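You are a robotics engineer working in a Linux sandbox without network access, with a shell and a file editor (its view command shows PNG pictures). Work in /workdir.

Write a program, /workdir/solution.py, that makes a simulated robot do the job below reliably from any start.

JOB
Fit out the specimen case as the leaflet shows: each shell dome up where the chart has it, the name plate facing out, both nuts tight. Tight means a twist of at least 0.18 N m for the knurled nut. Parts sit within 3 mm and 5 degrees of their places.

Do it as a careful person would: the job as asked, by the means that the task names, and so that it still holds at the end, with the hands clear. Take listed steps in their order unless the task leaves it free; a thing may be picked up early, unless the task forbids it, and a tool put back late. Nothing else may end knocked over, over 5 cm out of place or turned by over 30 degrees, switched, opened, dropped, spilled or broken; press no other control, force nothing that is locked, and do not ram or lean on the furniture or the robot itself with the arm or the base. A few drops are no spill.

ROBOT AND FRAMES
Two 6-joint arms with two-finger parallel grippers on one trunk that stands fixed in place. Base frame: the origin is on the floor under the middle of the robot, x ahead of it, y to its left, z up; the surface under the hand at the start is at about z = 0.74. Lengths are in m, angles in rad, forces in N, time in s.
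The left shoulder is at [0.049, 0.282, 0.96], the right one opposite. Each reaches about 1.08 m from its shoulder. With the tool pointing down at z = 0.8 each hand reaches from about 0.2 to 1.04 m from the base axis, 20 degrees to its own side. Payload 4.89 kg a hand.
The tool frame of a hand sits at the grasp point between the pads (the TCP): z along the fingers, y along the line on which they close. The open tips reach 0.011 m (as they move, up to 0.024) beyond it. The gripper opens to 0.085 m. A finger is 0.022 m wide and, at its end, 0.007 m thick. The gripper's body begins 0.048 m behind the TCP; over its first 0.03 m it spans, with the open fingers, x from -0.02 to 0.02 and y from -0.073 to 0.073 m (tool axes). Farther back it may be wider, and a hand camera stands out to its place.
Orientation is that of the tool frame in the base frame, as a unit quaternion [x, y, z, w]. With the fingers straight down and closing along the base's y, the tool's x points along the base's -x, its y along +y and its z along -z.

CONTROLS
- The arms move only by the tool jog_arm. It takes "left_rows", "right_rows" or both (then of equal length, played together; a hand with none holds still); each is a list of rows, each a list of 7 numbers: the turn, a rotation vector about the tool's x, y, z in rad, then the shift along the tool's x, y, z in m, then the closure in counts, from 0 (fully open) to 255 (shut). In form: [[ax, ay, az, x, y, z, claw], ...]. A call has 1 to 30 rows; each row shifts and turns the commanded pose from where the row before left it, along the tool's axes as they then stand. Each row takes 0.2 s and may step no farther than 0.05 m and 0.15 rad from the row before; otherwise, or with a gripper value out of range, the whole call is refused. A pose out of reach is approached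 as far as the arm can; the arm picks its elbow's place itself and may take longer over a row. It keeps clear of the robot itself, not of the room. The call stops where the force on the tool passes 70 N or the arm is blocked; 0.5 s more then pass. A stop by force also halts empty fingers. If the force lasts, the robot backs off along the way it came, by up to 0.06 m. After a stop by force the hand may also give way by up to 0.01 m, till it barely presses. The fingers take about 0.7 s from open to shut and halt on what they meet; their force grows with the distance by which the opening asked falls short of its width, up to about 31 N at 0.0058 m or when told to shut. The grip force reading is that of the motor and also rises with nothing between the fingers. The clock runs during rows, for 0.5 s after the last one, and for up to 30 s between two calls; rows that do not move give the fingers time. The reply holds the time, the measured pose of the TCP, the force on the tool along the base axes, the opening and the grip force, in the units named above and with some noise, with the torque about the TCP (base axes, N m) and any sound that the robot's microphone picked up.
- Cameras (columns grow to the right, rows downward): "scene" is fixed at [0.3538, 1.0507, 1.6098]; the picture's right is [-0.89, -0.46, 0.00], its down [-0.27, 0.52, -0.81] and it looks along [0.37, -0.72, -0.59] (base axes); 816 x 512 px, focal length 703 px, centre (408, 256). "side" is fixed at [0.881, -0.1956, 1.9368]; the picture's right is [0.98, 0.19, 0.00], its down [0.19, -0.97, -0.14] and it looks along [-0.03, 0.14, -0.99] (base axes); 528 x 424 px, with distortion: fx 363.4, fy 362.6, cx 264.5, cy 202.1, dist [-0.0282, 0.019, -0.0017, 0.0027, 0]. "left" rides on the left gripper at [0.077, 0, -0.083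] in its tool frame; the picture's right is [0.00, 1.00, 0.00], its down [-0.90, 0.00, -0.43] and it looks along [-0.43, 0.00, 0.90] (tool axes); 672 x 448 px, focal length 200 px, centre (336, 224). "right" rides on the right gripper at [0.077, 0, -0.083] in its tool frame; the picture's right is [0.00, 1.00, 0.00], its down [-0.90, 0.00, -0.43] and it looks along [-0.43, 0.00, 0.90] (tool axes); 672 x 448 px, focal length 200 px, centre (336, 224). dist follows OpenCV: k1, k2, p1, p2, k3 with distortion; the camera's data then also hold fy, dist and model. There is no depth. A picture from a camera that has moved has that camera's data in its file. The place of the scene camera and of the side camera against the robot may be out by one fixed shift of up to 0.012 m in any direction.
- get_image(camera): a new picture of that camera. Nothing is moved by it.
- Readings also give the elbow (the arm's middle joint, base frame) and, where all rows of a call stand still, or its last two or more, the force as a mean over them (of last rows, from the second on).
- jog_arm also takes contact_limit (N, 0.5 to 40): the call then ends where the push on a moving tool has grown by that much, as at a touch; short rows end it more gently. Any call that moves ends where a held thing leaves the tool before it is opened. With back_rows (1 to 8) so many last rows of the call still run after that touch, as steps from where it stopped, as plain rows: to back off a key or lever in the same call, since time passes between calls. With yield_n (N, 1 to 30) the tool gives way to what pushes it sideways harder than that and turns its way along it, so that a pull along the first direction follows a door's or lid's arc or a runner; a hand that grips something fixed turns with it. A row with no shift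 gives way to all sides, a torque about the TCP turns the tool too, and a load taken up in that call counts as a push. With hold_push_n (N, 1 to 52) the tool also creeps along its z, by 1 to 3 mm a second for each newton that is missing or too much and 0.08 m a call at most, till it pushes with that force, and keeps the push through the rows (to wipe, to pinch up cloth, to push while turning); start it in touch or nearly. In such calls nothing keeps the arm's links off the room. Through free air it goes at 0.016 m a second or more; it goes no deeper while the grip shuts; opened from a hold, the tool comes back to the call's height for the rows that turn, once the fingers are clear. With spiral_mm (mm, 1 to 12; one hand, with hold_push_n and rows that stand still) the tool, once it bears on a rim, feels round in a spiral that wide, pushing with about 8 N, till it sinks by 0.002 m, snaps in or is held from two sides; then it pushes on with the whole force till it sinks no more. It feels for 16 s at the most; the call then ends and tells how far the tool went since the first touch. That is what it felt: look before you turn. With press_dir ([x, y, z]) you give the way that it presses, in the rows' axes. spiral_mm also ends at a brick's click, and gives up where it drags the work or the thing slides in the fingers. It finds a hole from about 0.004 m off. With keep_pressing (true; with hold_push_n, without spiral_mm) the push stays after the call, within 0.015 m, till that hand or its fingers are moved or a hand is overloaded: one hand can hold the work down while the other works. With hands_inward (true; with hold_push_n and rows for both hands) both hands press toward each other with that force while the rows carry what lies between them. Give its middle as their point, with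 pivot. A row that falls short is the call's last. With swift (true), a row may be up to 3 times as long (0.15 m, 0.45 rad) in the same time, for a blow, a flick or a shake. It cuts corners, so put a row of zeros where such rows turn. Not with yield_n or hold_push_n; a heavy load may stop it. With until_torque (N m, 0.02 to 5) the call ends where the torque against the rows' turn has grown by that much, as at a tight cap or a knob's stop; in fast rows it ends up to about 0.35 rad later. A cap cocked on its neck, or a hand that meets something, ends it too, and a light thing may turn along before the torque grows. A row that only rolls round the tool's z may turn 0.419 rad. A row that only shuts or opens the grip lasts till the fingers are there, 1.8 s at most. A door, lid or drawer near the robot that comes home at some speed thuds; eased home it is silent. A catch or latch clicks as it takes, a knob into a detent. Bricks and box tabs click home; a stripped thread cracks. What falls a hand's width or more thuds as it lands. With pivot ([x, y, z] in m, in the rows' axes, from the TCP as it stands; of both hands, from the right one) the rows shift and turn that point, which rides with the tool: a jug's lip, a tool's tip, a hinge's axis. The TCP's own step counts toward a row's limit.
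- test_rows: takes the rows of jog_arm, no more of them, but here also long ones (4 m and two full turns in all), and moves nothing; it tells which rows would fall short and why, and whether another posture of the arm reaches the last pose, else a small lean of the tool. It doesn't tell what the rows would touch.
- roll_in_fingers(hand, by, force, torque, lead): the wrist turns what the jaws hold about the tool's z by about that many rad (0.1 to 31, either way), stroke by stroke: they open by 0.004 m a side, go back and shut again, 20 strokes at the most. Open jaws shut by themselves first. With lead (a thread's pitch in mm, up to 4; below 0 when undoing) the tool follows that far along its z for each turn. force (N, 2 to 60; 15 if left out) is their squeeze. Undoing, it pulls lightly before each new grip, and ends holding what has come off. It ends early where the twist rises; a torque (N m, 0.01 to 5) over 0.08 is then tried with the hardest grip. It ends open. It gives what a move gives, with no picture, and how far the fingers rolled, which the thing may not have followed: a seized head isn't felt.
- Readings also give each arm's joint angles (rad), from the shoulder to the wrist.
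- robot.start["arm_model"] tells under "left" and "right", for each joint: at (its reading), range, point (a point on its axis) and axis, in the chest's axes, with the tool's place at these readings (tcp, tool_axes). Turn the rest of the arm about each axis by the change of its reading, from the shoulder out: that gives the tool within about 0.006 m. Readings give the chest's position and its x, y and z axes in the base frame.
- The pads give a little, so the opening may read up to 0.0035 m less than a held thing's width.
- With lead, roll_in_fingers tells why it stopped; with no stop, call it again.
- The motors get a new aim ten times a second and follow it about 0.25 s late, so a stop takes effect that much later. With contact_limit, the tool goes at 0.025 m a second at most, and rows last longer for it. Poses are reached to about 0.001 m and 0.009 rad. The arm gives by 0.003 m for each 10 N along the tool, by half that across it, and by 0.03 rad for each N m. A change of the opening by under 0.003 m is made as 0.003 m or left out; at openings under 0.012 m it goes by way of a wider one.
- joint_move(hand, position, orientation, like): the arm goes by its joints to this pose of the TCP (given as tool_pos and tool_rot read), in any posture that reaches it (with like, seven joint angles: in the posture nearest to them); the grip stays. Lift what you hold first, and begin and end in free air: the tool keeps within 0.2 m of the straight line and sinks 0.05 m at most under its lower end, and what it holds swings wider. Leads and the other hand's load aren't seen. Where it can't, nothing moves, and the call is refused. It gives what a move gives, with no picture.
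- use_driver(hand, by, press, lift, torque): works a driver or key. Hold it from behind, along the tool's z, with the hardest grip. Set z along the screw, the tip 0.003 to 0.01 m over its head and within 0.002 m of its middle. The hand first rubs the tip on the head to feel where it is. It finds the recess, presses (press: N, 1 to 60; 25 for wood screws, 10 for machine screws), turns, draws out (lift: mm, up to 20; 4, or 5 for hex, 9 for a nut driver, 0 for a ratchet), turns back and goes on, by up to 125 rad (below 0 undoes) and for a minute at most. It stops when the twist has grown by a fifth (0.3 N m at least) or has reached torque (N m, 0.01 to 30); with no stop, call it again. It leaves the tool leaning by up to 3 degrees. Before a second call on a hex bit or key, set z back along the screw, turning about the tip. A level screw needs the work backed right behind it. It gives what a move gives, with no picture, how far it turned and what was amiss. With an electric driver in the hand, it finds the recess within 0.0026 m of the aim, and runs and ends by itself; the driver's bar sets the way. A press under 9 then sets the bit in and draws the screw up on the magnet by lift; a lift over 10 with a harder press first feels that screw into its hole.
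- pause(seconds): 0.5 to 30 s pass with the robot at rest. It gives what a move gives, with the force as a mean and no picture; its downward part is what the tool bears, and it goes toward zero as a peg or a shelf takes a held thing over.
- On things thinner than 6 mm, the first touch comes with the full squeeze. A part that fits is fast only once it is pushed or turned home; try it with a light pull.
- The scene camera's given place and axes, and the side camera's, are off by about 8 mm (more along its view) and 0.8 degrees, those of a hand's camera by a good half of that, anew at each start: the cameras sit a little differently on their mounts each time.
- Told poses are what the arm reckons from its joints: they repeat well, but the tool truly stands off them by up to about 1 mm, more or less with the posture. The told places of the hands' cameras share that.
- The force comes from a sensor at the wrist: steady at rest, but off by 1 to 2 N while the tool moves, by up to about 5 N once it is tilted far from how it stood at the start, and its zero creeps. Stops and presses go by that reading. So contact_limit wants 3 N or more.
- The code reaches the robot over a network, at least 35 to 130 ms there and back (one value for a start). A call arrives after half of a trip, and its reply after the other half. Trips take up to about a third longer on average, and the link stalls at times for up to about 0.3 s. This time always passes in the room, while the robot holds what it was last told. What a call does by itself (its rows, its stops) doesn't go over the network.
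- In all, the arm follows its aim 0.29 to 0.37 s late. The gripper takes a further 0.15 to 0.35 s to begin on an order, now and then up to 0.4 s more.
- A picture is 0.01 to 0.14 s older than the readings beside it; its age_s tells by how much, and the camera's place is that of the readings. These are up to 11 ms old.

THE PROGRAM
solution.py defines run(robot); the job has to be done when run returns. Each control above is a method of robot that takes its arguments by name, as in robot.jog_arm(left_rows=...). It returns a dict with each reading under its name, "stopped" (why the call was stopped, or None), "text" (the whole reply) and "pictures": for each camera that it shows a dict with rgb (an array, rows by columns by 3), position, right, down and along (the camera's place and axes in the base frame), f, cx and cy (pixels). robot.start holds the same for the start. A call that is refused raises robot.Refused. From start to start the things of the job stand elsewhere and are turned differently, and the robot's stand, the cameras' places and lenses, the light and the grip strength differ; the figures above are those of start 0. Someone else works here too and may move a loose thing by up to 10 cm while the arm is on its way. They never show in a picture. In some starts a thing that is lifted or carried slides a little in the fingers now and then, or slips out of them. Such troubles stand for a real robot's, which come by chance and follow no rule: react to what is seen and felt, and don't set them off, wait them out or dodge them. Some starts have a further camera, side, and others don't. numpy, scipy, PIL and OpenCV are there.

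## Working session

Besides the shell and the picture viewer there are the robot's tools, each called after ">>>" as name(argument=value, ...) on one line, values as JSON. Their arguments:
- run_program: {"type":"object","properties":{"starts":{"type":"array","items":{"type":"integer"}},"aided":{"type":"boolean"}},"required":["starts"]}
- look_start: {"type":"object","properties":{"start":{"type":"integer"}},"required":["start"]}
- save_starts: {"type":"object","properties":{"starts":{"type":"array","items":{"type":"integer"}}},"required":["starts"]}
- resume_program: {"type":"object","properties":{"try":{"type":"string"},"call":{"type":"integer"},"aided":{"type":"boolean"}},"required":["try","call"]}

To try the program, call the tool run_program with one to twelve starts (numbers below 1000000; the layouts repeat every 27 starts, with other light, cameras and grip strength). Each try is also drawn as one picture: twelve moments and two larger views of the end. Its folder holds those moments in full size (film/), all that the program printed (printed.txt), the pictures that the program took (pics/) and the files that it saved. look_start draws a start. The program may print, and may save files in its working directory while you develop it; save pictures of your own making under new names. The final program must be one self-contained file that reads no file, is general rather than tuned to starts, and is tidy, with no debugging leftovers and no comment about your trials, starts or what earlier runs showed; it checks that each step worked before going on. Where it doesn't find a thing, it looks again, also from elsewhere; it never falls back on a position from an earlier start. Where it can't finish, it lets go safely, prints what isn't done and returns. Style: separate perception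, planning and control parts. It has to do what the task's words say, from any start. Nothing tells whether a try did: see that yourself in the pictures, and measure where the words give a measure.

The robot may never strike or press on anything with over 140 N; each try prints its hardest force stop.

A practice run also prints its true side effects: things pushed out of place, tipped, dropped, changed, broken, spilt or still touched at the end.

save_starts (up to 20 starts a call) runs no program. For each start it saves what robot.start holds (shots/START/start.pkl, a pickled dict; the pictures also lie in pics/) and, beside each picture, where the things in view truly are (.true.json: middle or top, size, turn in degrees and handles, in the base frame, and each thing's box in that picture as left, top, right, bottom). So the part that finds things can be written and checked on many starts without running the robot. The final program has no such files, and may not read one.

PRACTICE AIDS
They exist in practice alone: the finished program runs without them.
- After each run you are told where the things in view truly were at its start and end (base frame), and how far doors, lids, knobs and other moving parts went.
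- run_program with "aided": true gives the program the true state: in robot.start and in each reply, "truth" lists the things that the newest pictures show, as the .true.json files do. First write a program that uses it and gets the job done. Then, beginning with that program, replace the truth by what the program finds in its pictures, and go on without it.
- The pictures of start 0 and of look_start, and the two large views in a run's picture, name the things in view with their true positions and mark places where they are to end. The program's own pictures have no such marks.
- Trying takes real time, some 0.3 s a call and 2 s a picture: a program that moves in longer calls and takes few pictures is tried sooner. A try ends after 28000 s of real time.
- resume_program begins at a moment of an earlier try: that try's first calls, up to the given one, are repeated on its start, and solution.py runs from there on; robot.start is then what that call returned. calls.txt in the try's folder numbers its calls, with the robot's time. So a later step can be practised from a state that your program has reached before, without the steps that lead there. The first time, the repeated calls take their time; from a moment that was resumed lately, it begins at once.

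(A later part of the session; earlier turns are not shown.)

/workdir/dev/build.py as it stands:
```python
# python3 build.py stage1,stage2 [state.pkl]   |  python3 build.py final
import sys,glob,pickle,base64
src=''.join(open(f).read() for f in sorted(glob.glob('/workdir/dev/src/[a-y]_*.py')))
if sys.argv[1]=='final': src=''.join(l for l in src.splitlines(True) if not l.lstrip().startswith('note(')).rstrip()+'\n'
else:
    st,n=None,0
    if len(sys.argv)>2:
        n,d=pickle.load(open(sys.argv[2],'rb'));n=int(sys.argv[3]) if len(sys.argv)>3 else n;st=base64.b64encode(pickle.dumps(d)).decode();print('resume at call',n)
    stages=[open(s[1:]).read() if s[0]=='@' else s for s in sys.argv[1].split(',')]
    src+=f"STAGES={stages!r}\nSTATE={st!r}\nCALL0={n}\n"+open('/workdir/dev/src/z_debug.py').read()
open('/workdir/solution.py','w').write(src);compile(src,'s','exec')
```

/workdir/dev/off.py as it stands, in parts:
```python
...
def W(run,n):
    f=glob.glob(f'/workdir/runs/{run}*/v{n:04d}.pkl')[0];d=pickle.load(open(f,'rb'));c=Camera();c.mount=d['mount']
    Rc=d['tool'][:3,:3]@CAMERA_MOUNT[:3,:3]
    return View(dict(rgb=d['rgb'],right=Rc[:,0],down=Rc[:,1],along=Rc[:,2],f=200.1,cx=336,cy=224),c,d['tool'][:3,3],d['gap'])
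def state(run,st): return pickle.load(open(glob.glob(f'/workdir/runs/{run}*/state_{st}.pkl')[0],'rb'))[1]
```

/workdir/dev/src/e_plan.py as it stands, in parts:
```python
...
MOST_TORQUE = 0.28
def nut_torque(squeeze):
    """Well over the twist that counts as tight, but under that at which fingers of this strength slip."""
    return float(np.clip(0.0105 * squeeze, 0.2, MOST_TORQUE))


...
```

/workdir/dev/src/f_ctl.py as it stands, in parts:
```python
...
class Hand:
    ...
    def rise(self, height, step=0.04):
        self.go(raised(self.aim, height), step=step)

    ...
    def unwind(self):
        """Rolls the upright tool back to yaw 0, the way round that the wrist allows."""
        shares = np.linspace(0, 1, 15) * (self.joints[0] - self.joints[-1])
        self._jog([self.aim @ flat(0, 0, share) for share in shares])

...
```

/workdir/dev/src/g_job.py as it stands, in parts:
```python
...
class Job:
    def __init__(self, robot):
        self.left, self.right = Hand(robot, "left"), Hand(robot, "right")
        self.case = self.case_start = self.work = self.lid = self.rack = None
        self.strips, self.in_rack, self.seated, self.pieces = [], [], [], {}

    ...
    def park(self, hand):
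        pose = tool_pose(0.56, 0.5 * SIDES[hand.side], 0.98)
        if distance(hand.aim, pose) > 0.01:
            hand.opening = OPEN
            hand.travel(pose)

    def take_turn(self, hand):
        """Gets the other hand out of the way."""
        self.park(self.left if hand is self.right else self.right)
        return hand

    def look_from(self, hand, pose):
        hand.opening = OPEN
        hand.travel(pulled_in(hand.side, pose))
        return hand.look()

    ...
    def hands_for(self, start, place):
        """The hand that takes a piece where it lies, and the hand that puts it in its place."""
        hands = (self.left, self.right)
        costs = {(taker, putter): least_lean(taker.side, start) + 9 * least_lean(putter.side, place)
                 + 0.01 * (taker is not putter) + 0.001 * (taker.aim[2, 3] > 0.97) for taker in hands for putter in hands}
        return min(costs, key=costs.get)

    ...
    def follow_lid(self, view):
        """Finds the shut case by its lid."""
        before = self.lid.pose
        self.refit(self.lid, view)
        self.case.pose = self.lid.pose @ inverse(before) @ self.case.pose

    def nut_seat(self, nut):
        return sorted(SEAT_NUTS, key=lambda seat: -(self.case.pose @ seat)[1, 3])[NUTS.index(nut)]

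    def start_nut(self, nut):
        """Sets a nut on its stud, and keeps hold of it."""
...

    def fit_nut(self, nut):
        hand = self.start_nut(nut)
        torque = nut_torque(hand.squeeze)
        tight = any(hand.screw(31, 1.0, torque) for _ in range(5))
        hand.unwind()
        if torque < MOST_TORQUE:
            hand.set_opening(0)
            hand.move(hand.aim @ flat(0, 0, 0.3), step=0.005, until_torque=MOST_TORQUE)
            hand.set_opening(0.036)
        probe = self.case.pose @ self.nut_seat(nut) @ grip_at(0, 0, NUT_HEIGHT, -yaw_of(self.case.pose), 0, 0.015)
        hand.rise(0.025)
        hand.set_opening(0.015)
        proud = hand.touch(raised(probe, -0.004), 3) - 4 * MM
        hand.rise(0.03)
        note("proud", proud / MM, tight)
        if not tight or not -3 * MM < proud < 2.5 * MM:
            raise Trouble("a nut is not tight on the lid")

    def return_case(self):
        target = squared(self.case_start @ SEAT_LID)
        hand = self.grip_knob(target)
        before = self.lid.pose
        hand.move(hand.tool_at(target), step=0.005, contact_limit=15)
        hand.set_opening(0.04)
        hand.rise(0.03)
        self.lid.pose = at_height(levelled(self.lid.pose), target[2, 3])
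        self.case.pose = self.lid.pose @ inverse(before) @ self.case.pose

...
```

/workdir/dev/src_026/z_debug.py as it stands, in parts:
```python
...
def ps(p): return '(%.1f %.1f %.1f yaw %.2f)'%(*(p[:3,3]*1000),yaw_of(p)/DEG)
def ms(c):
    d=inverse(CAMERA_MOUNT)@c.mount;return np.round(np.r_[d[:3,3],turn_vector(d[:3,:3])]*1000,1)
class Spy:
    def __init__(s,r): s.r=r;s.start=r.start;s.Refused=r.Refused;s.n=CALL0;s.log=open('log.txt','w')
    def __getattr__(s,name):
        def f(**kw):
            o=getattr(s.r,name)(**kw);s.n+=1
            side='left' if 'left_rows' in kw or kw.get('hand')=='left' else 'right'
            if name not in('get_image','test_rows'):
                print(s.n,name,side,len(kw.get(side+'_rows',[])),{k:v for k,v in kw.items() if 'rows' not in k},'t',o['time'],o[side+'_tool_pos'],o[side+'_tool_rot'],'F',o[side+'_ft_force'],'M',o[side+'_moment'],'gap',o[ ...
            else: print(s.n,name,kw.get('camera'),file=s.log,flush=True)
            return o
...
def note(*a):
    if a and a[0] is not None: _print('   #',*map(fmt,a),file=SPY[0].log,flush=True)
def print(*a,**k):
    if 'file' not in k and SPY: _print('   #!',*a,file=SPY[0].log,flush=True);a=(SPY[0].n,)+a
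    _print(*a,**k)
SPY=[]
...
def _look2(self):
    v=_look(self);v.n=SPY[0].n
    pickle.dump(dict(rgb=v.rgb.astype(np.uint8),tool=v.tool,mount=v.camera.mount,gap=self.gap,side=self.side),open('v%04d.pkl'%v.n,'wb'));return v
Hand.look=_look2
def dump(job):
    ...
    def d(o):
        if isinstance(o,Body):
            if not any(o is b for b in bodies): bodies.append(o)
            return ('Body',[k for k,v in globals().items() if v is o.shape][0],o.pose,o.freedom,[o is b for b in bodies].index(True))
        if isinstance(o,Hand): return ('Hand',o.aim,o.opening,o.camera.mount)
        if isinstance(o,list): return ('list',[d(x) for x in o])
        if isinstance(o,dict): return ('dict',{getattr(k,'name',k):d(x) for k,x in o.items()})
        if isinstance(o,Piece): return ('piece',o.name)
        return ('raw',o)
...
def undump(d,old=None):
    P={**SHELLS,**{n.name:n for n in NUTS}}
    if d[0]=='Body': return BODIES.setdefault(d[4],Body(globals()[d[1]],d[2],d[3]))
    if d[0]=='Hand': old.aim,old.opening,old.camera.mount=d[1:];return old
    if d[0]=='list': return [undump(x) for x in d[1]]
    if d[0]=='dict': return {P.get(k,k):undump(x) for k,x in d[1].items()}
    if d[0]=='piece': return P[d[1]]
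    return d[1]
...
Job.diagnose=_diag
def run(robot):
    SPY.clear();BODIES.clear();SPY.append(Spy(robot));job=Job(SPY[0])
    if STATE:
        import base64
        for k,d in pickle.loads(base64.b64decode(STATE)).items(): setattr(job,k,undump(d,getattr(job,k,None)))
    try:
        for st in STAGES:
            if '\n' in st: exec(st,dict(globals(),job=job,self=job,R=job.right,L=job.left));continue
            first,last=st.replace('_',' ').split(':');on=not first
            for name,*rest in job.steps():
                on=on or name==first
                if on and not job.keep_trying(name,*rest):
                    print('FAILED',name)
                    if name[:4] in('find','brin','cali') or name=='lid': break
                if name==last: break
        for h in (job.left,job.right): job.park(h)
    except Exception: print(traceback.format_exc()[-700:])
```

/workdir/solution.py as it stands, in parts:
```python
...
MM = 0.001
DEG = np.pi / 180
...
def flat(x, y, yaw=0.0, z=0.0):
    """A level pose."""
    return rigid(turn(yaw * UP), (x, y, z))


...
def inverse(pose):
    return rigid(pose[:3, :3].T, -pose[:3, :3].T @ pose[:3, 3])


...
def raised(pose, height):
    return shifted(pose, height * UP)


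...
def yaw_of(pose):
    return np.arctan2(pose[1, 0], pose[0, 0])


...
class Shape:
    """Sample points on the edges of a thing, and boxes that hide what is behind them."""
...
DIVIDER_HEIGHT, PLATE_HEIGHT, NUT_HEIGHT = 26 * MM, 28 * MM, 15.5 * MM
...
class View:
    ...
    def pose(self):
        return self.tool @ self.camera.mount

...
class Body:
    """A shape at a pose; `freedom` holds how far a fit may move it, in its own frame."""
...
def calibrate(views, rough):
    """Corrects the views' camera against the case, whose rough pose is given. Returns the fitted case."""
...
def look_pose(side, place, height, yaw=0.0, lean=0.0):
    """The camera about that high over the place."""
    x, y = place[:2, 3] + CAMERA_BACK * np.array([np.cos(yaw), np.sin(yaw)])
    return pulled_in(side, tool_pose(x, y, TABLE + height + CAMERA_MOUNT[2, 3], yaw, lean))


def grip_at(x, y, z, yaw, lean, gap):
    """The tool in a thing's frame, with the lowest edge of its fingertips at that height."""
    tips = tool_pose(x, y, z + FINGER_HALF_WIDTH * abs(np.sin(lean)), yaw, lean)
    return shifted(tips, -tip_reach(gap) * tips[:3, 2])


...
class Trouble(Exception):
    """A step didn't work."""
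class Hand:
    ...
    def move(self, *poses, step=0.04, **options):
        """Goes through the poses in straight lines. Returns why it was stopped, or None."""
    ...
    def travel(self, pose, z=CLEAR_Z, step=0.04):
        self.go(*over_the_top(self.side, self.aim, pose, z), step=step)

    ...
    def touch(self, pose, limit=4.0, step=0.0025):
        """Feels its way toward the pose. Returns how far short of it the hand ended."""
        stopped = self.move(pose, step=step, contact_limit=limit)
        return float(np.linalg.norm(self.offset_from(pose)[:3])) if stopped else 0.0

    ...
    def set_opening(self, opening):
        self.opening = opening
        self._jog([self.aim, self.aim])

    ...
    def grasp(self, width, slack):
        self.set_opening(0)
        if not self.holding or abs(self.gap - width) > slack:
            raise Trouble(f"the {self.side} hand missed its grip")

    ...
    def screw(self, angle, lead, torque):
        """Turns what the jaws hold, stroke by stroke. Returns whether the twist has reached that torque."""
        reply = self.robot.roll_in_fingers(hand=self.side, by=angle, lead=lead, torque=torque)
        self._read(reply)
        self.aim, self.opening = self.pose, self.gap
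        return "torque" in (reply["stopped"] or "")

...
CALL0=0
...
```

```bash
cd /workdir/dev; python3 - <<'E'
p='src/g_job.py';s=open(p).read()
a=s.index("    def fit_nut(self, nut):");b=s.index("    def return_case")
s=s[:a]+'''    def regrip_nut(self, nut):
        seat = self.nut_seat(nut)
        hand = self.take_turn(self.hands_for(self.case.pose @ seat, self.case.pose @ seat)[1])
        self.follow_lid(self.look_from(hand, look_pose(hand.side, self.case.pose @ seat, 0.2)))
        self.pieces[nut].pose = raised(self.case.pose @ seat, self.on_studs[nut])
        grip = flat(*self.pieces[nut].pose[:2, 3], 0, self.pieces[nut].pose[2, 3]) @ grip_at(0, 0, 2 * MM, 0, 0, 0.026)
        hand.opening = 0.038
        hand.travel(raised(grip, 0.025))
        hand.touch(grip)
        hand.grasp(self.pieces[nut], 20 * MM, 30 * MM)
        return hand

    def fit_nut(self, nut):
        hand = self.regrip_nut(nut) if nut in self.on_studs else self.start_nut(nut)
        self.on_studs[nut], torque = 0.0, nut_torque(hand.squeeze)
        tight = any(hand.screw(31, 1.0, torque) for _ in range(4))
        hand.unwind()
        if torque < MOST_TORQUE:
            hand.set_opening(0)
            hand.move(hand.aim @ flat(0, 0, 0.3), step=0.005, until_torque=MOST_TORQUE)
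            hand.set_opening(0.036)
        probe = self.case.pose @ self.nut_seat(nut) @ grip_at(0, 0, NUT_HEIGHT, -yaw_of(self.case.pose), 0, 0.015)
        hand.rise(0.025)
        hand.set_opening(0.015)
        proud = self.on_studs[nut] = hand.touch(raised(probe, -0.006), 3) - 6 * MM
        hand.rise(0.03)
        note("proud", proud / MM, tight)
        if proud < -4 * MM:
            del self.on_studs[nut], self.pieces[nut]
            raise Trouble("a nut is not on its stud")
        if proud > 2.5 * MM or not tight:
            raise Trouble("a nut is not tight on the lid")

'''+s[b:]
s=s.replace("self.strips, self.in_rack, self.seated, self.pieces = [], [], [], {}","self.strips, self.in_rack, self.seated = [], [], []\n        self.pieces, self.on_studs = {}, {}")
open(p,'w').write(s)
p='src/z_debug.py';s=open(p).read()
s=s.replace("o=getattr(s.r,name)(**kw);s.n+=1","o=getattr(s.r,name)(**kw);s.n+=1\n            if o.get('pictures'): s.truth=o.get('truth')")
s=s.replace("s.n=CALL0;","s.n=CALL0;s.truth=None;")
s=s.replace("gap=self.gap,side=self.side)","gap=self.gap,side=self.side,truth=SPY[0].truth)")
s=s.replace("[k for k,v in globals().items() if v is o.shape][0]","([k for k,v in globals().items() if v is o.shape]+[o.shape.boxes])[0]")
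s=s.replace("Body(globals()[d[1]],d[2],d[3])","Body(globals()[d[1]] if isinstance(d[1],str) else Shape(np.zeros((0,3)),np.zeros((0,3)),d[1]),d[2],d[3])")
s=s.replace("def run(robot):",'''def _true(job,piece,pose):
    for t in SPY[0].truth or []:
        if t['name']==piece.name:
            P=flat(*t['centre'][:2],t['yaw']*DEG,t['foot_top_z'][0]);return 'TRUE '+ps(inverse(job.case.pose)@P)+' tilt %s'%t['tilt']
    return ''
Job.true=_true
def final(job,name='final'):
    import json
    o=SPY[0].get_image(camera='scene');json.dump(o.get('truth'),open(name+'.json','w'))
def run(robot):''')
s=s.replace("for h in (job.left,job.right): job.park(h)","for h in (job.left,job.right): job.park(h)\n        final(job)")
s=s.replace("                if name==last: break","                if name=='name plate': job.park(job.right);final(job,'open')\n                if name==last: break")
open(p,'w').write(s)
E
grep -n "def final" -A22 src/z_debug.py; python3 build.py : && python3 -m pyflakes ../solution.py 2>/dev/null | head; cat > t13.py <<'E'
from off import *
for run in ['026_start100','026_start102','026_start104']:
    log=open(f'/workdir/runs/{run}/log.txt').read().split('\n')
    for side in ('left','right'):
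        k=[i for i,l in enumerate(log) if f'DONE calibrating the {side}' in l][0]
        ns=[int(l.split()[0]) for l in log[:k] if 'get_image' in l][-4:]
        vs=[W(run,n) for n in ns];c=vs[0].camera
        for v in vs: v.camera=c
        st=state(run,f'calibrating_the_{side}_camera')
        t=time.time();b=calibrate(vs,st['case'][2]);print(run,side,ms(c),round(b.support,2),ps(b.pose),'| was',log[k-1][5:],ps(st['case'][2]),round(time.time()-t))
E
python3 t13.py
```

```text
68:def final(job,name='final'):
69-    import json
70-    o=SPY[0].get_image(camera='scene');json.dump(o.get('truth'),open(name+'.json','w'))
71-def run(robot):
72-    SPY.clear();BODIES.clear();SPY.append(Spy(robot));job=Job(SPY[0])
73-    if STATE:
74-        import base64
75-        for k,d in pickle.loads(base64.b64decode(STATE)).items(): setattr(job,k,undump(d,getattr(job,k,None)))
76-    try:
77-        for st in STAGES:
78-            if '\n' in st: exec(st,dict(globals(),job=job,self=job,R=job.right,L=job.left));continue
79-            first,last=st.replace('_',' ').split(':');on=not first
80-            for name,*rest in job.steps():
81-                on=on or name==first
82-                if on and not job.keep_trying(name,*rest):
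83-                    print('FAILED',name)
84-                    if name[:4] in('find','brin','cali') or name=='lid': break
85-                if name=='name plate': job.park(job.right);final(job,'open')
86-                if name==last: break
87-        for h in (job.left,job.right): job.park(h)
88-        final(job)
89-    except Exception: print(traceback.format_exc()[-700:])
026_start100 left [ 0.4 -0.2  3.   1.  -6.6 -6.6] 0.89 (745.1 -101.2 740.0 yaw -92.42) | was left camera [ 0.4 -0.2  3.   1.  -6.6 -6.6] 0.89 (745.1 -101.2 740.0 yaw -92.42) 1
026_start100 right [  5.2   0.1 -11.1 -14.3   0.6   4. ] 0.92 (745.9 -101.5 740.0 yaw -92.57) | was right camera [  5.2   0.1 -11.1 -14.3   0.6   4. ] 0.92 (745.9 -101.5 740.0 yaw -92.57) 2
026_start102 left [-0.8  3.   7.5 -8.2  7.1  3.7] 0.92 (718.4 -49.5 740.0 yaw -89.87) | was left camera [-0.8  2.9  7.5 -8.2  7.1  3.7] 0.92 (718.4 -49.5 740.0 yaw -89.86) 1
026_start102 right [ 1.3 -0.4  0.2  0.3  5.  -3.4] 0.94 (718.6 -49.4 740.0 yaw -89.80) | was right camera [ 1.3 -0.4  0.2  0.3  5.  -3.4] 0.94 (718.6 -49.4 740.0 yaw -89.80) 1
026_start104 left [-1.   1.8 -0.9 -1.9  2.7 -2.4] 0.91 (717.4 -58.7 740.0 yaw -93.09) | was left camera [-1.   1.8 -0.9 -1.9  2.7 -2.4] 0.91 (717.4 -58.7 740.0 yaw -93.09) 1
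026_start104 right [ 0.1  5.7  2.3 -2.2 -2.3 -2.8] 0.89 (716.7 -58.6 740.0 yaw -93.23) | was right camera [ 0.1  5.8  2.3 -2.2 -2.2 -2.8] 0.89 (716.7 -58.6 740.0 yaw -93.23) 2
```

>>> run_program(starts=[32,33,34,35,36,37,38,39,40,41,42,43], aided=true)

```text
start 32: the program ran to its end; ended at 1416 s after 520 calls; force stops 0; side effects: none; picture: runs/027_start32/film.png
truly, at the start (base frame, m): specimen case middle [0.926, -0.141, 0.767], turned 95.0 degrees; long divider middle [0.825, -0.424, 0.761], turned -17.0 degrees; short divider middle [0.909, -0.56, 0.761], turned -107.0 degrees; short divider middle [0.868, -0.547, 0.761], turned -107.0 degrees; short divider middle [0.828, -0.535, 0.761], turned -107.0 degrees; short divider middle [0.788, -0.522, 0.761], turned -107.0 degrees; name plate middle [0.727, -0.503, 0.762], turned -107.0 degrees; fan scallop middle [0.796, 0.269, 0.746], turned 9.0 degrees; young paua middle [0.874, 0.189, 0.747], turned -36.0 degrees; rock mussel middle [0.975, 0.206, 0.747], turned 173.0 degrees; ribbed cockle middle [0.647, 0.166, 0.748], turned -47.0 degrees; sea urchin middle [0.865, 0.092, 0.75], turned 119.0 degrees; spotted cowrie middle [0.721, 0.187, 0.75], turned -162.0 degrees; turban snail middle [0.799, 0.153, 0.752], turned -163.0 degrees; violet snail middle [0.789, 0.342, 0.75], turned 34.0 degrees; cushion star middle [0.712, 0.25, 0.746], turned 123.0 degrees
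truly, at the end (base frame, m): specimen case middle [0.924, -0.141, 0.767], turned 95.0 degrees; long divider middle [0.92, -0.141, 0.761], turned 95.0 degrees; short divider middle [0.929, -0.238, 0.761], turned 5.0 degrees; short divider middle [0.923, -0.174, 0.761], turned 5.0 degrees; short divider middle [0.917, -0.109, 0.761], turned 5.0 degrees; short divider middle [0.911, -0.044, 0.761], turned 5.0 degrees; name plate middle [1.002, -0.134, 0.762], turned 95.0 degrees; fan scallop middle [0.899, -0.274, 0.754], turned -36.0 degrees; young paua middle [0.891, -0.211, 0.755], turned 9.0 degrees; rock mussel middle [0.886, -0.144, 0.755], turned 97.0 degrees; ribbed cockle middle [0.88, -0.08, 0.756], turned -91.0 degrees; sea urchin middle [0.874, -0.015, 0.758], turned 76.0 degrees; spotted cowrie middle [0.969, -0.267, 0.757], turned -176.0 degrees; turban snail middle [0.962, -0.205, 0.76], turned 154.0 degrees; violet snail middle [0.956, -0.138, 0.758], turned -10.0 degrees; cushion star middle [0.949, -0.073, 0.754], turned 82.0 degrees
382 wedge clam: the left hand was stopped in row 3 (left hand): the held thing left the tool; the commanded pose is now the measured one
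392 wedge clam: the left hand was stopped in row 3 (left hand): the held thing left the tool; the commanded pose is now the measured one

start 33: the program ran to its end; ended at 1325 s after 508 calls; force stops 0; side effects: none; picture: runs/027_start33/film.png
truly, at the start (base frame, m): specimen case middle [0.927, -0.124, 0.767], turned 86.0 degrees; long divider middle [0.846, -0.356, 0.761], turned -1.0 degrees; short divider middle [0.965, -0.463, 0.761], turned -91.0 degrees; short divider middle [0.923, -0.462, 0.761], turned -91.0 degrees; short divider middle [0.881, -0.462, 0.761], turned -91.0 degrees; short divider middle [0.839, -0.461, 0.761], turned -91.0 degrees; name plate middle [0.775, -0.46, 0.762], turned -91.0 degrees; fan scallop middle [0.861, 0.304, 0.746], turned 88.0 degrees; young paua middle [0.663, 0.17, 0.747], turned 79.0 degrees; rock mussel middle [0.773, 0.217, 0.747], turned -156.0 degrees; ribbed cockle middle [0.827, 0.457, 0.748], turned -83.0 degrees; sea urchin middle [0.968, 0.249, 0.75], turned 62.0 degrees; spotted cowrie middle [0.758, 0.123, 0.75], turned 157.0 degrees; turban snail middle [0.915, 0.339, 0.752], turned -175.0 degrees; violet snail middle [0.792, 0.317, 0.75], turned 28.0 degrees; cushion star middle [0.862, 0.183, 0.746], turned -87.0 degrees
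truly, at the end (base frame, m): specimen case middle [0.927, -0.125, 0.767], turned 86.0 degrees; long divider middle [0.923, -0.124, 0.761], turned 86.0 degrees; short divider middle [0.916, -0.222, 0.761], turned -4.0 degrees; short divider middle [0.921, -0.157, 0.761], turned -4.0 degrees; short divider middle [0.925, -0.092, 0.761], turned -4.0 degrees; short divider middle [0.929, -0.027, 0.761], turned -4.0 degrees; name plate middle [1.005, -0.129, 0.762], turned 87.0 degrees; fan scallop middle [0.88, -0.252, 0.754], turned 134.0 degrees; young paua middle [0.885, -0.188, 0.755], turned 0.0 degrees; rock mussel middle [0.888, -0.123, 0.755], turned -94.0 degrees; ribbed cockle middle [0.892, -0.059, 0.756], turned -38.0 degrees; sea urchin middle [0.897, 0.008, 0.758], turned 107.0 degrees; spotted cowrie middle [0.95, -0.256, 0.757], turned 172.0 degrees; turban snail middle [0.956, -0.19, 0.76], turned -129.0 degrees; violet snail middle [0.958, -0.128, 0.758], turned 73.0 degrees; cushion star middle [0.965, -0.063, 0.754], turned -44.0 degrees

start 34: the program ran to its end; ended at 1491 s after 533 calls; force stops 0; side effects: none; picture: runs/027_start34/film.png
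truly, at the start (base frame, m): specimen case middle [0.911, -0.024, 0.767], turned -91.0 degrees; long divider middle [0.852, -0.278, 0.761], turned -1.0 degrees; short divider middle [0.969, -0.386, 0.761], turned -91.0 degrees; short divider middle [0.927, -0.385, 0.761], turned -91.0 degrees; short divider middle [0.885, -0.384, 0.761], turned -91.0 degrees; short divider middle [0.843, -0.383, 0.761], turned -91.0 degrees; name plate middle [0.779, -0.381, 0.762], turned -91.0 degrees; fan scallop middle [1.013, 0.204, 0.746], turned -109.0 degrees; young paua middle [0.758, 0.402, 0.747], turned -155.0 degrees; rock mussel middle [0.841, 0.239, 0.747], turned -100.0 degrees; ribbed cockle middle [0.972, 0.474, 0.748], turned -53.0 degrees; sea urchin middle [0.762, 0.32, 0.75], turned 149.0 degrees; spotted cowrie middle [0.908, 0.302, 0.75], turned 37.0 degrees; turban snail middle [0.859, 0.4, 0.752], turned -17.0 degrees; violet snail middle [1.001, 0.313, 0.75], turned -67.0 degrees; cushion star middle [0.654, 0.373, 0.746], turned 86.0 degrees
truly, at the end (base frame, m): specimen case middle [0.912, -0.024, 0.767], turned -91.0 degrees; long divider middle [0.916, -0.024, 0.761], turned 89.0 degrees; short divider middle [0.915, -0.122, 0.761], turned -1.0 degrees; short divider middle [0.915, -0.057, 0.761], turned -1.0 degrees; short divider middle [0.916, 0.008, 0.761], turned -1.0 degrees; short divider middle [0.917, 0.073, 0.761], turned -1.0 degrees; name plate middle [0.833, -0.024, 0.762], turned -91.0 degrees; fan scallop middle [0.954, 0.105, 0.754], turned -159.0 degrees; young paua middle [0.948, 0.042, 0.755], turned -178.0 degrees; rock mussel middle [0.951, -0.025, 0.755], turned 90.0 degrees; ribbed cockle middle [0.95, -0.09, 0.756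], turned -102.0 degrees; sea urchin middle [0.95, -0.156, 0.758], turned 99.0 degrees; spotted cowrie middle [0.882, 0.106, 0.757], turned -8.0 degrees; turban snail middle [0.882, 0.041, 0.76], turned -67.0 degrees; violet snail middle [0.88, -0.023, 0.758], turned -117.0 degrees; cushion star middle [0.88, -0.088, 0.754], turned 40.0 degrees
175 wedge clam: the left hand missed its grip

start 35: the program ran to its end; ended at 1381 s after 506 calls; force stops 0; side effects: none; picture: runs/027_start35/film.png
truly, at the start (base frame, m): specimen case middle [0.914, -0.111, 0.767], turned -89.0 degrees; long divider middle [0.83, -0.34, 0.761], turned -8.0 degrees; short divider middle [0.934, -0.461, 0.761], turned -98.0 degrees; short divider middle [0.893, -0.455, 0.761], turned -98.0 degrees; short divider middle [0.851, -0.449, 0.761], turned -98.0 degrees; short divider middle [0.81, -0.444, 0.761], turned -98.0 degrees; name plate middle [0.746, -0.435, 0.762], turned -98.0 degrees; fan scallop middle [0.689, 0.349, 0.746], turned 165.0 degrees; young paua middle [0.761, 0.165, 0.747], turned 137.0 degrees; rock mussel middle [0.669, 0.136, 0.747], turned 47.0 degrees; ribbed cockle middle [0.835, 0.259, 0.748], turned 174.0 degrees; sea urchin middle [0.884, 0.185, 0.75], turned -171.0 degrees; spotted cowrie middle [0.788, 0.398, 0.75], turned -16.0 degrees; turban snail middle [0.75, 0.248, 0.752], turned 55.0 degrees; violet snail middle [0.663, 0.268, 0.75], turned 117.0 degrees; cushion star middle [0.942, 0.121, 0.746], turned -106.0 degrees
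truly, at the end (base frame, m): specimen case middle [0.914, -0.111, 0.767], turned -88.0 degrees; long divider middle [0.918, -0.111, 0.761], turned 92.0 degrees; short divider middle [0.921, -0.208, 0.761], turned 2.0 degrees; short divider middle [0.919, -0.143, 0.761], turned 2.0 degrees; short divider middle [0.917, -0.079, 0.761], turned 2.0 degrees; short divider middle [0.914, -0.014, 0.761], turned 2.0 degrees; name plate middle [0.836, -0.114, 0.762], turned -88.0 degrees; fan scallop middle [0.949, 0.018, 0.754], turned 118.0 degrees; young paua middle [0.952, -0.044, 0.755], turned -176.0 degrees; rock mussel middle [0.953, -0.111, 0.755], turned -90.0 degrees; ribbed cockle middle [0.956, -0.176, 0.756], turned 172.0 degrees; sea urchin middle [0.958, -0.241, 0.758], turned -173.0 degrees; spotted cowrie middle [0.878, 0.017, 0.757], turned 0.0 degrees; turban snail middle [0.88, -0.048, 0.76], turned 49.0 degrees; violet snail middle [0.883, -0.113, 0.758], turned 71.0 degrees; cushion star middle [0.894, 0.131, 0.746], turned -111.0 degrees
224 cushion star: the fingers met something beside the cushion star
230 cushion star: the fingers met something beside the cushion star
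236 cushion star: the fingers met something beside the cushion star
242 cushion star: the fingers met something beside the cushion star
244 FAILED cushion star
306 turban snail: the left hand was stopped in row 14 (left hand): the held thing left the tool; the commanded pose is now the measured one
318 turban snail: the left hand was stopped in row 8 (left hand): the held thing left the tool; the commanded pose is now the measured one

start 36: the program ran to its end; ended at 1259 s after 465 calls; force stops 0; side effects: none; picture: runs/027_start36/film.png
truly, at the start (base frame, m): specimen case middle [0.916, -0.066, 0.767], turned -92.0 degrees; long divider middle [0.853, -0.335, 0.761], turned -15.0 degrees; short divider middle [0.941, -0.468, 0.761], turned -105.0 degrees; short divider middle [0.9, -0.457, 0.761], turned -105.0 degrees; short divider middle [0.86, -0.446, 0.761], turned -105.0 degrees; short divider middle [0.819, -0.435, 0.761], turned -105.0 degrees; name plate middle [0.758, -0.418, 0.762], turned -105.0 degrees; fan scallop middle [0.927, 0.273, 0.746], turned -52.0 degrees; young paua middle [0.775, 0.46, 0.747], turned 179.0 degrees; rock mussel middle [0.745, 0.324, 0.747], turned -29.0 degrees; ribbed cockle middle [0.996, 0.267, 0.748], turned 79.0 degrees; sea urchin middle [0.91, 0.204, 0.75], turned -169.0 degrees; spotted cowrie middle [0.673, 0.205, 0.75], turned 154.0 degrees; turban snail middle [0.747, 0.222, 0.752], turned -16.0 degrees; violet snail middle [0.672, 0.36, 0.75], turned 67.0 degrees; cushion star middle [0.904, 0.341, 0.746], turned -99.0 degrees
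truly, at the end (base frame, m): specimen case middle [0.913, -0.065, 0.767], turned -89.0 degrees; long divider middle [0.916, -0.065, 0.761], turned 91.0 degrees; short divider middle [0.917, -0.162, 0.761], turned 1.0 degrees; short divider middle [0.917, -0.097, 0.761], turned 1.0 degrees; short divider middle [0.915, -0.033, 0.761], turned 1.0 degrees; short divider middle [0.914, 0.032, 0.761], turned 1.0 degrees; name plate middle [0.834, -0.066, 0.762], turned -89.0 degrees; fan scallop middle [0.95, 0.065, 0.754], turned -100.0 degrees; young paua middle [0.951, 0.001, 0.755], turned -174.0 degrees; rock mussel middle [0.953, -0.065, 0.755], turned -87.0 degrees; ribbed cockle middle [0.954, -0.13, 0.756], turned 30.0 degrees; sea urchin middle [0.954, -0.193, 0.758], turned -157.0 degrees; spotted cowrie middle [0.878, 0.063, 0.757], turned -175.0 degrees; turban snail middle [0.882, -0.001, 0.76], turned -65.0 degrees; violet snail middle [0.882, -0.065, 0.758], turned 45.0 degrees; cushion star middle [0.882, -0.132, 0.754], turned -76.0 degrees
256 violet snail: the left hand was stopped in row 12 (left hand): the held thing left the tool; the commanded pose is now the measured one

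start 37: the program ran to its end; ended at 1345 s after 469 calls; force stops 0; side effects: none; picture: runs/027_start37/film.png
truly, at the start (base frame, m): specimen case middle [0.901, 0.05, 0.767], turned -90.0 degrees; long divider middle [0.815, -0.195, 0.761], turned 0.0 degrees; short divider middle [0.935, -0.3, 0.761], turned -90.0 degrees; short divider middle [0.893, -0.3, 0.761], turned -90.0 degrees; short divider middle [0.851, -0.3, 0.761], turned -90.0 degrees; short divider middle [0.809, -0.3, 0.761], turned -90.0 degrees; name plate middle [0.745, -0.3, 0.762], turned -90.0 degrees; fan scallop middle [0.666, 0.511, 0.746], turned 67.0 degrees; young paua middle [0.809, 0.386, 0.747], turned -137.0 degrees; rock mussel middle [0.746, 0.518, 0.747], turned 163.0 degrees; ribbed cockle middle [0.949, 0.276, 0.748], turned -41.0 degrees; sea urchin middle [0.881, 0.531, 0.75], turned -122.0 degrees; spotted cowrie middle [0.893, 0.414, 0.75], turned 123.0 degrees; turban snail middle [0.641, 0.399, 0.752], turned 19.0 degrees; violet snail middle [0.735, 0.322, 0.75], turned 31.0 degrees; cushion star middle [0.813, 0.313, 0.746], turned -77.0 degrees
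truly, at the end (base frame, m): specimen case middle [0.901, 0.048, 0.767], turned -90.0 degrees; long divider middle [0.904, 0.048, 0.761], turned 90.0 degrees; short divider middle [0.904, -0.049, 0.761], turned 0.0 degrees; short divider middle [0.904, 0.016, 0.761], turned 0.0 degrees; short divider middle [0.904, 0.081, 0.761], turned 0.0 degrees; short divider middle [0.903, 0.145, 0.761], turned 0.0 degrees; name plate middle [0.822, 0.047, 0.762], turned -89.0 degrees; fan scallop middle [0.931, 0.187, 0.754], turned 47.0 degrees; young paua middle [0.941, 0.113, 0.755], turned -177.0 degrees; rock mussel middle [0.939, 0.047, 0.755], turned 93.0 degrees; ribbed cockle middle [0.941, -0.017, 0.756], turned -36.0 degrees; sea urchin middle [0.942, -0.081, 0.758], turned -171.0 degrees; spotted cowrie middle [0.869, 0.183, 0.757], turned -172.0 degrees; turban snail middle [0.868, 0.112, 0.76], turned -30.0 degrees; violet snail middle [0.869, 0.047, 0.758], turned -18.0 degrees; cushion star middle [0.871, -0.019, 0.754], turned -40.0 degrees
409 first nut: a nut didn't go onto its stud

start 38: the program ran to its end; ended at 1284 s after 463 calls; force stops 0; side effects: none; picture: runs/027_start38/film.png
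truly, at the start (base frame, m): specimen case middle [0.916, -0.016, 0.767], turned 93.0 degrees; long divider middle [0.826, -0.238, 0.761], turned 1.0 degrees; short divider middle [0.948, -0.341, 0.761], turned -89.0 degrees; short divider middle [0.906, -0.342, 0.761], turned -89.0 degrees; short divider middle [0.864, -0.342, 0.761], turned -89.0 degrees; short divider middle [0.822, -0.343, 0.761], turned -89.0 degrees; name plate middle [0.758, -0.344, 0.762], turned -89.0 degrees; fan scallop middle [0.964, 0.33, 0.746], turned -178.0 degrees; young paua middle [1.044, 0.223, 0.747], turned 127.0 degrees; rock mussel middle [0.644, 0.315, 0.747], turned 93.0 degrees; ribbed cockle middle [0.662, 0.476, 0.748], turned -137.0 degrees; sea urchin middle [0.795, 0.448, 0.75], turned -55.0 degrees; spotted cowrie middle [0.667, 0.205, 0.75], turned -167.0 degrees; turban snail middle [0.872, 0.487, 0.752], turned 140.0 degrees; violet snail middle [0.734, 0.269, 0.75], turned 106.0 degrees; cushion star middle [0.837, 0.237, 0.746], turned 130.0 degrees
truly, at the end (base frame, m): specimen case middle [0.915, -0.017, 0.767], turned 93.0 degrees; long divider middle [0.911, -0.017, 0.761], turned 93.0 degrees; short divider middle [0.916, -0.114, 0.761], turned 3.0 degrees; short divider middle [0.912, -0.049, 0.761], turned 3.0 degrees; short divider middle [0.909, 0.016, 0.761], turned 3.0 degrees; short divider middle [0.906, 0.08, 0.761], turned 3.0 degrees; name plate middle [0.993, -0.013, 0.762], turned 93.0 degrees; fan scallop middle [0.881, -0.148, 0.754], turned 133.0 degrees; young paua middle [0.877, -0.084, 0.755], turned -173.0 degrees; rock mussel middle [0.874, -0.019, 0.755], turned 93.0 degrees; ribbed cockle middle [0.872, 0.045, 0.756],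 turned 176.0 degrees; sea urchin middle [0.868, 0.11, 0.758], turned -101.0 degrees; spotted cowrie middle [0.953, -0.145, 0.757], turned 177.0 degrees; turban snail middle [0.949, -0.08, 0.76], turned 94.0 degrees; violet snail middle [0.947, -0.015, 0.758], turned 60.0 degrees; cushion star middle [0.941, 0.049, 0.754], turned 178.0 degrees
314 cushion star: the left hand missed its grip

start 39: the program ran to its end; ended at 1364 s after 499 calls; force stops 0; side effects: none; picture: runs/027_start39/film.png
truly, at the start (base frame, m): specimen case middle [0.931, -0.067, 0.767], turned -86.0 degrees; long divider middle [0.822, -0.289, 0.761], turned 0.0 degrees; short divider middle [0.941, -0.395, 0.761], turned -90.0 degrees; short divider middle [0.899, -0.395, 0.761], turned -90.0 degrees; short divider middle [0.857, -0.394, 0.761], turned -90.0 degrees; short divider middle [0.815, -0.394, 0.761], turned -90.0 degrees; name plate middle [0.751, -0.394, 0.762], turned -90.0 degrees; fan scallop middle [0.807, 0.208, 0.746], turned -122.0 degrees; young paua middle [0.949, 0.39, 0.747], turned 9.0 degrees; rock mussel middle [0.707, 0.386, 0.747], turned 58.0 degrees; ribbed cockle middle [0.674, 0.202, 0.748], turned -15.0 degrees; sea urchin middle [0.83, 0.367, 0.75], turned -138.0 degrees; spotted cowrie middle [0.665, 0.316, 0.75], turned 104.0 degrees; turban snail middle [0.859, 0.497, 0.752], turned 67.0 degrees; violet snail middle [0.992, 0.328, 0.75], turned 34.0 degrees; cushion star middle [0.999, 0.236, 0.746], turned -130.0 degrees
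truly, at the end (base frame, m): specimen case middle [0.93, -0.067, 0.767], turned -85.0 degrees; long divider middle [0.933, -0.066, 0.761], turned 95.0 degrees; short divider middle [0.942, -0.163, 0.761], turned 5.0 degrees; short divider middle [0.935, -0.099, 0.761], turned 5.0 degrees; short divider middle [0.93, -0.034, 0.761], turned 5.0 degrees; short divider middle [0.924, 0.031, 0.761], turned 5.0 degrees; name plate middle [0.851, -0.074, 0.762], turned -85.0 degrees; fan scallop middle [0.956, 0.064, 0.754], turned -63.0 degrees; young paua middle [0.964, 0.001, 0.755], turned 8.0 degrees; rock mussel middle [0.968, -0.064, 0.755], turned 96.0 degrees; ribbed cockle middle [0.973, -0.127, 0.756], turned 39.0 degrees; sea urchin middle [0.979, -0.191, 0.758], turned -81.0 degrees; spotted cowrie middle [0.885, 0.059, 0.757], turned -173.0 degrees; turban snail middle [0.892, -0.005, 0.76], turned 121.0 degrees; violet snail middle [0.898, -0.07, 0.758], turned 83.0 degrees; cushion star middle [1.011, 0.227, 0.746], turned -140.0 degrees
192 sea urchin: the right hand missed its grip
259 cushion star: the left hand missed its grip
268 cushion star: the left hand missed its grip
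277 cushion star: the left hand missed its grip
286 cushion star: the left hand missed its grip
288 FAILED cushion star

start 40: the program ran to its end; ended at 1284 s after 476 calls; force stops 1, the hardest at 70 N; side effects: none; picture: runs/027_start40/film.png
truly, at the start (base frame, m): specimen case middle [0.93, -0.078, 0.767], turned -86.0 degrees; long divider middle [0.831, -0.358, 0.761], turned 16.0 degrees; short divider middle [0.976, -0.426, 0.761], turned -74.0 degrees; short divider middle [0.935, -0.437, 0.761], turned -74.0 degrees; short divider middle [0.895, -0.449, 0.761], turned -74.0 degrees; short divider middle [0.854, -0.46, 0.761], turned -74.0 degrees; name plate middle [0.793, -0.478, 0.762], turned -74.0 degrees; fan scallop middle [0.832, 0.284, 0.746], turned 76.0 degrees; young paua middle [0.704, 0.291, 0.747], turned -165.0 degrees; rock mussel middle [0.802, 0.206, 0.747], turned -40.0 degrees; ribbed cockle middle [0.922, 0.179, 0.748], turned -106.0 degrees; sea urchin middle [0.882, 0.353, 0.75], turned 166.0 degrees; spotted cowrie middle [0.795, 0.371, 0.75], turned -114.0 degrees; turban snail middle [0.787, 0.436, 0.752], turned 36.0 degrees; violet snail middle [1.013, 0.232, 0.75], turned -3.0 degrees; cushion star middle [0.663, 0.141, 0.746], turned 52.0 degrees
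truly, at the end (base frame, m): specimen case middle [0.929, -0.079, 0.767], turned -84.0 degrees; long divider middle [0.932, -0.079, 0.761], turned 96.0 degrees; short divider middle [0.943, -0.176, 0.761], turned 6.0 degrees; short divider middle [0.935, -0.111, 0.761], turned 6.0 degrees; short divider middle [0.928, -0.047, 0.761], turned 6.0 degrees; short divider middle [0.921, 0.018, 0.761], turned 6.0 degrees; name plate middle [0.851, -0.088, 0.762], turned -84.0 degrees; fan scallop middle [0.952, 0.054, 0.754], turned 132.0 degrees; young paua middle [0.96, -0.01, 0.755], turned -171.0 degrees; rock mussel middle [0.967, -0.075, 0.755], turned 99.0 degrees; ribbed cockle middle [0.976, -0.14, 0.756], turned -51.0 degrees; sea urchin middle [0.982, -0.203, 0.758], turned -141.0 degrees; spotted cowrie middle [0.881, 0.047, 0.757], turned -176.0 degrees; turban snail middle [0.889, -0.017, 0.76], turned 91.0 degrees; violet snail middle [0.898, -0.082, 0.758], turned 53.0 degrees; cushion star middle [0.904, -0.146, 0.754], turned 109.0 degrees
180 sea urchin: the left hand was stopped in row 20 (left hand): the force on the tool passed its limit at 70 N (the readings are from after the stop); the commanded pose is now the measured one
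206 wedge clam: the fingers met something beside the wedge clam

start 41: the program ran to its end; ended at 187 s after 85 calls; force stops 0; side effects: none; picture: runs/027_start41/film.png
truly, at the start (base frame, m): specimen case middle [0.929, -0.063, 0.767], turned -91.0 degrees; long divider middle [0.85, -0.332, 0.761], turned -9.0 degrees; short divider middle [0.953, -0.454, 0.761], turned -99.0 degrees; short divider middle [0.912, -0.448, 0.761], turned -99.0 degrees; short divider middle [0.87, -0.441, 0.761], turned -99.0 degrees; short divider middle [0.829, -0.435, 0.761], turned -99.0 degrees; name plate middle [0.765, -0.426, 0.762], turned -99.0 degrees; fan scallop middle [0.993, 0.184, 0.746], turned -82.0 degrees; young paua middle [0.735, 0.24, 0.747], turned -175.0 degrees; rock mussel middle [0.753, 0.304, 0.747], turned -23.0 degrees; ribbed cockle middle [0.965, 0.355, 0.748], turned 55.0 degrees; sea urchin middle [0.781, 0.365, 0.75], turned -123.0 degrees; spotted cowrie middle [0.935, 0.256, 0.75], turned -53.0 degrees; turban snail middle [0.691, 0.154, 0.752], turned -160.0 degrees; violet snail middle [0.668, 0.305, 0.75], turned 167.0 degrees; cushion star middle [0.879, 0.458, 0.746], turned 58.0 degrees
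truly, at the end (base frame, m): specimen case middle [0.723, -0.091, 0.767], turned -93.0 degrees; long divider middle [0.85, -0.332, 0.761], turned -9.0 degrees; short divider middle [0.953, -0.454, 0.761], turned -99.0 degrees; short divider middle [0.912, -0.448, 0.761], turned -99.0 degrees; short divider middle [0.87, -0.441, 0.761], turned -99.0 degrees; short divider middle [0.829, -0.435, 0.761], turned -99.0 degrees; name plate middle [0.765, -0.426, 0.762], turned -99.0 degrees; fan scallop middle [0.993, 0.184, 0.746], turned -82.0 degrees; young paua middle [0.735, 0.24, 0.747], turned -175.0 degrees; rock mussel middle [0.753, 0.304, 0.747], turned -23.0 degrees; ribbed cockle middle [0.965, 0.355, 0.748], turned 55.0 degrees; sea urchin middle [0.781, 0.365, 0.75], turned -123.0 degrees; spotted cowrie middle [0.935, 0.256, 0.75], turned -53.0 degrees; turban snail middle [0.691, 0.154, 0.752], turned -160.0 degrees; violet snail middle [0.668, 0.305, 0.75], turned 167.0 degrees; cushion star middle [0.879, 0.458, 0.746], turned 58.0 degrees
51 calibrating the left camera: a camera could not be calibrated
61 calibrating the left camera: a camera could not be calibrated
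71 calibrating the left camera: a camera could not be calibrated
81 calibrating the left camera: a camera could not be calibrated
83 FAILED calibrating the left camera

start 42: the program ran to its end; ended at 1369 s after 505 calls; force stops 0; side effects: none; picture: runs/027_start42/film.png
truly, at the start (base frame, m): specimen case middle [0.909, -0.149, 0.767], turned -90.0 degrees; long divider middle [0.839, -0.454, 0.761], turned 16.0 degrees; short divider middle [0.983, -0.521, 0.761], turned -74.0 degrees; short divider middle [0.943, -0.533, 0.761], turned -74.0 degrees; short divider middle [0.903, -0.545, 0.761], turned -74.0 degrees; short divider middle [0.863, -0.557, 0.761], turned -74.0 degrees; name plate middle [0.801, -0.575, 0.762], turned -74.0 degrees; fan scallop middle [0.896, 0.257, 0.746], turned -79.0 degrees; young paua middle [0.748, 0.218, 0.747], turned 76.0 degrees; rock mussel middle [0.965, 0.264, 0.747], turned 97.0 degrees; ribbed cockle middle [0.815, 0.38, 0.748], turned 56.0 degrees; sea urchin middle [0.954, 0.143, 0.75], turned -148.0 degrees; spotted cowrie middle [0.956, 0.363, 0.75], turned 40.0 degrees; turban snail middle [1.027, 0.368, 0.752], turned -102.0 degrees; violet snail middle [0.855, 0.083, 0.75], turned 20.0 degrees; cushion star middle [0.672, 0.117, 0.746], turned -122.0 degrees
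truly, at the end (base frame, m): specimen case middle [0.909, -0.149, 0.767], turned -90.0 degrees; long divider middle [0.912, -0.149, 0.761], turned 90.0 degrees; short divider middle [0.983, -0.521, 0.761], turned -74.0 degrees; short divider middle [0.911, -0.181, 0.761], turned 0.0 degrees; short divider middle [0.912, -0.116, 0.761], turned 0.0 degrees; short divider middle [0.912, -0.051, 0.761], turned 0.0 degrees; name plate middle [0.83, -0.149, 0.762], turned -90.0 degrees; fan scallop middle [0.948, -0.02, 0.754], turned -129.0 degrees; young paua middle [0.95, -0.085, 0.755], turned 2.0 degrees; rock mussel middle [0.947, -0.149, 0.755], turned 91.0 degrees; ribbed cockle middle [0.948, -0.216, 0.756], turned 6.0 degrees; sea urchin middle [0.948, -0.28, 0.758], turned 162.0 degrees; spotted cowrie middle [0.879, -0.019, 0.757], turned 12.0 degrees; turban snail middle [0.878, -0.084, 0.76], turned -151.0 degrees; violet snail middle [0.877, -0.149, 0.758], turned -30.0 degrees; cushion star middle [0.877, -0.217, 0.754], turned -77.0 degrees
149 short divider 4: the right hand missed its grip
157 short divider 4: the right hand missed its grip
165 short divider 4: the right hand missed its grip
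173 short divider 4: the right hand missed its grip
175 FAILED short divider 4

start 43: the program ran to its end; ended at 1265 s after 474 calls; force stops 0; side effects: none; picture: runs/027_start43/film.png
truly, at the start (base frame, m): specimen case middle [0.927, -0.065, 0.767], turned -95.0 degrees; long divider middle [0.82, -0.337, 0.761], turned 2.0 degrees; short divider middle [0.944, -0.437, 0.761], turned -88.0 degrees; short divider middle [0.902, -0.439, 0.761], turned -88.0 degrees; short divider middle [0.86, -0.44, 0.761], turned -88.0 degrees; short divider middle [0.818, -0.442, 0.761], turned -88.0 degrees; name plate middle [0.754, -0.444, 0.762], turned -88.0 degrees; fan scallop middle [0.701, 0.142, 0.746], turned -103.0 degrees; young paua middle [0.862, 0.237, 0.747], turned -32.0 degrees; rock mussel middle [0.703, 0.263, 0.747], turned 54.0 degrees; ribbed cockle middle [0.657, 0.201, 0.748], turned 177.0 degrees; sea urchin middle [0.672, 0.334, 0.75], turned 19.0 degrees; spotted cowrie middle [0.64, 0.273, 0.75], turned 110.0 degrees; turban snail middle [0.619, 0.124, 0.752], turned -162.0 degrees; violet snail middle [0.801, 0.377, 0.75], turned 56.0 degrees; cushion star middle [0.786, 0.258, 0.746], turned -81.0 degrees
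truly, at the end (base frame, m): specimen case middle [0.926, -0.065, 0.767], turned -96.0 degrees; long divider middle [0.93, -0.066, 0.761], turned 84.0 degrees; short divider middle [0.919, -0.163, 0.761], turned -6.0 degrees; short divider middle [0.926, -0.098, 0.761], turned -6.0 degrees; short divider middle [0.933, -0.034, 0.761], turned -6.0 degrees; short divider middle [0.94, 0.031, 0.761], turned -6.0 degrees; name plate middle [0.848, -0.057, 0.762], turned -96.0 degrees; fan scallop middle [0.979, 0.06, 0.754], turned -60.0 degrees; young paua middle [0.974, -0.007, 0.755], turned -1.0 degrees; rock mussel middle [0.966, -0.07, 0.755], turned 84.0 degrees; ribbed cockle middle [0.959, -0.133, 0.756], turned -140.0 degrees; sea urchin middle [0.952, -0.199, 0.758], turned 38.0 degrees; spotted cowrie middle [0.907, 0.067, 0.757], turned 169.0 degrees; turban snail middle [0.902, 0.002, 0.76], turned -119.0 degrees; violet snail middle [0.895, -0.063, 0.758], turned 99.0 degrees; cushion star middle [0.89, -0.128, 0.754], turned -47.0 degrees
```

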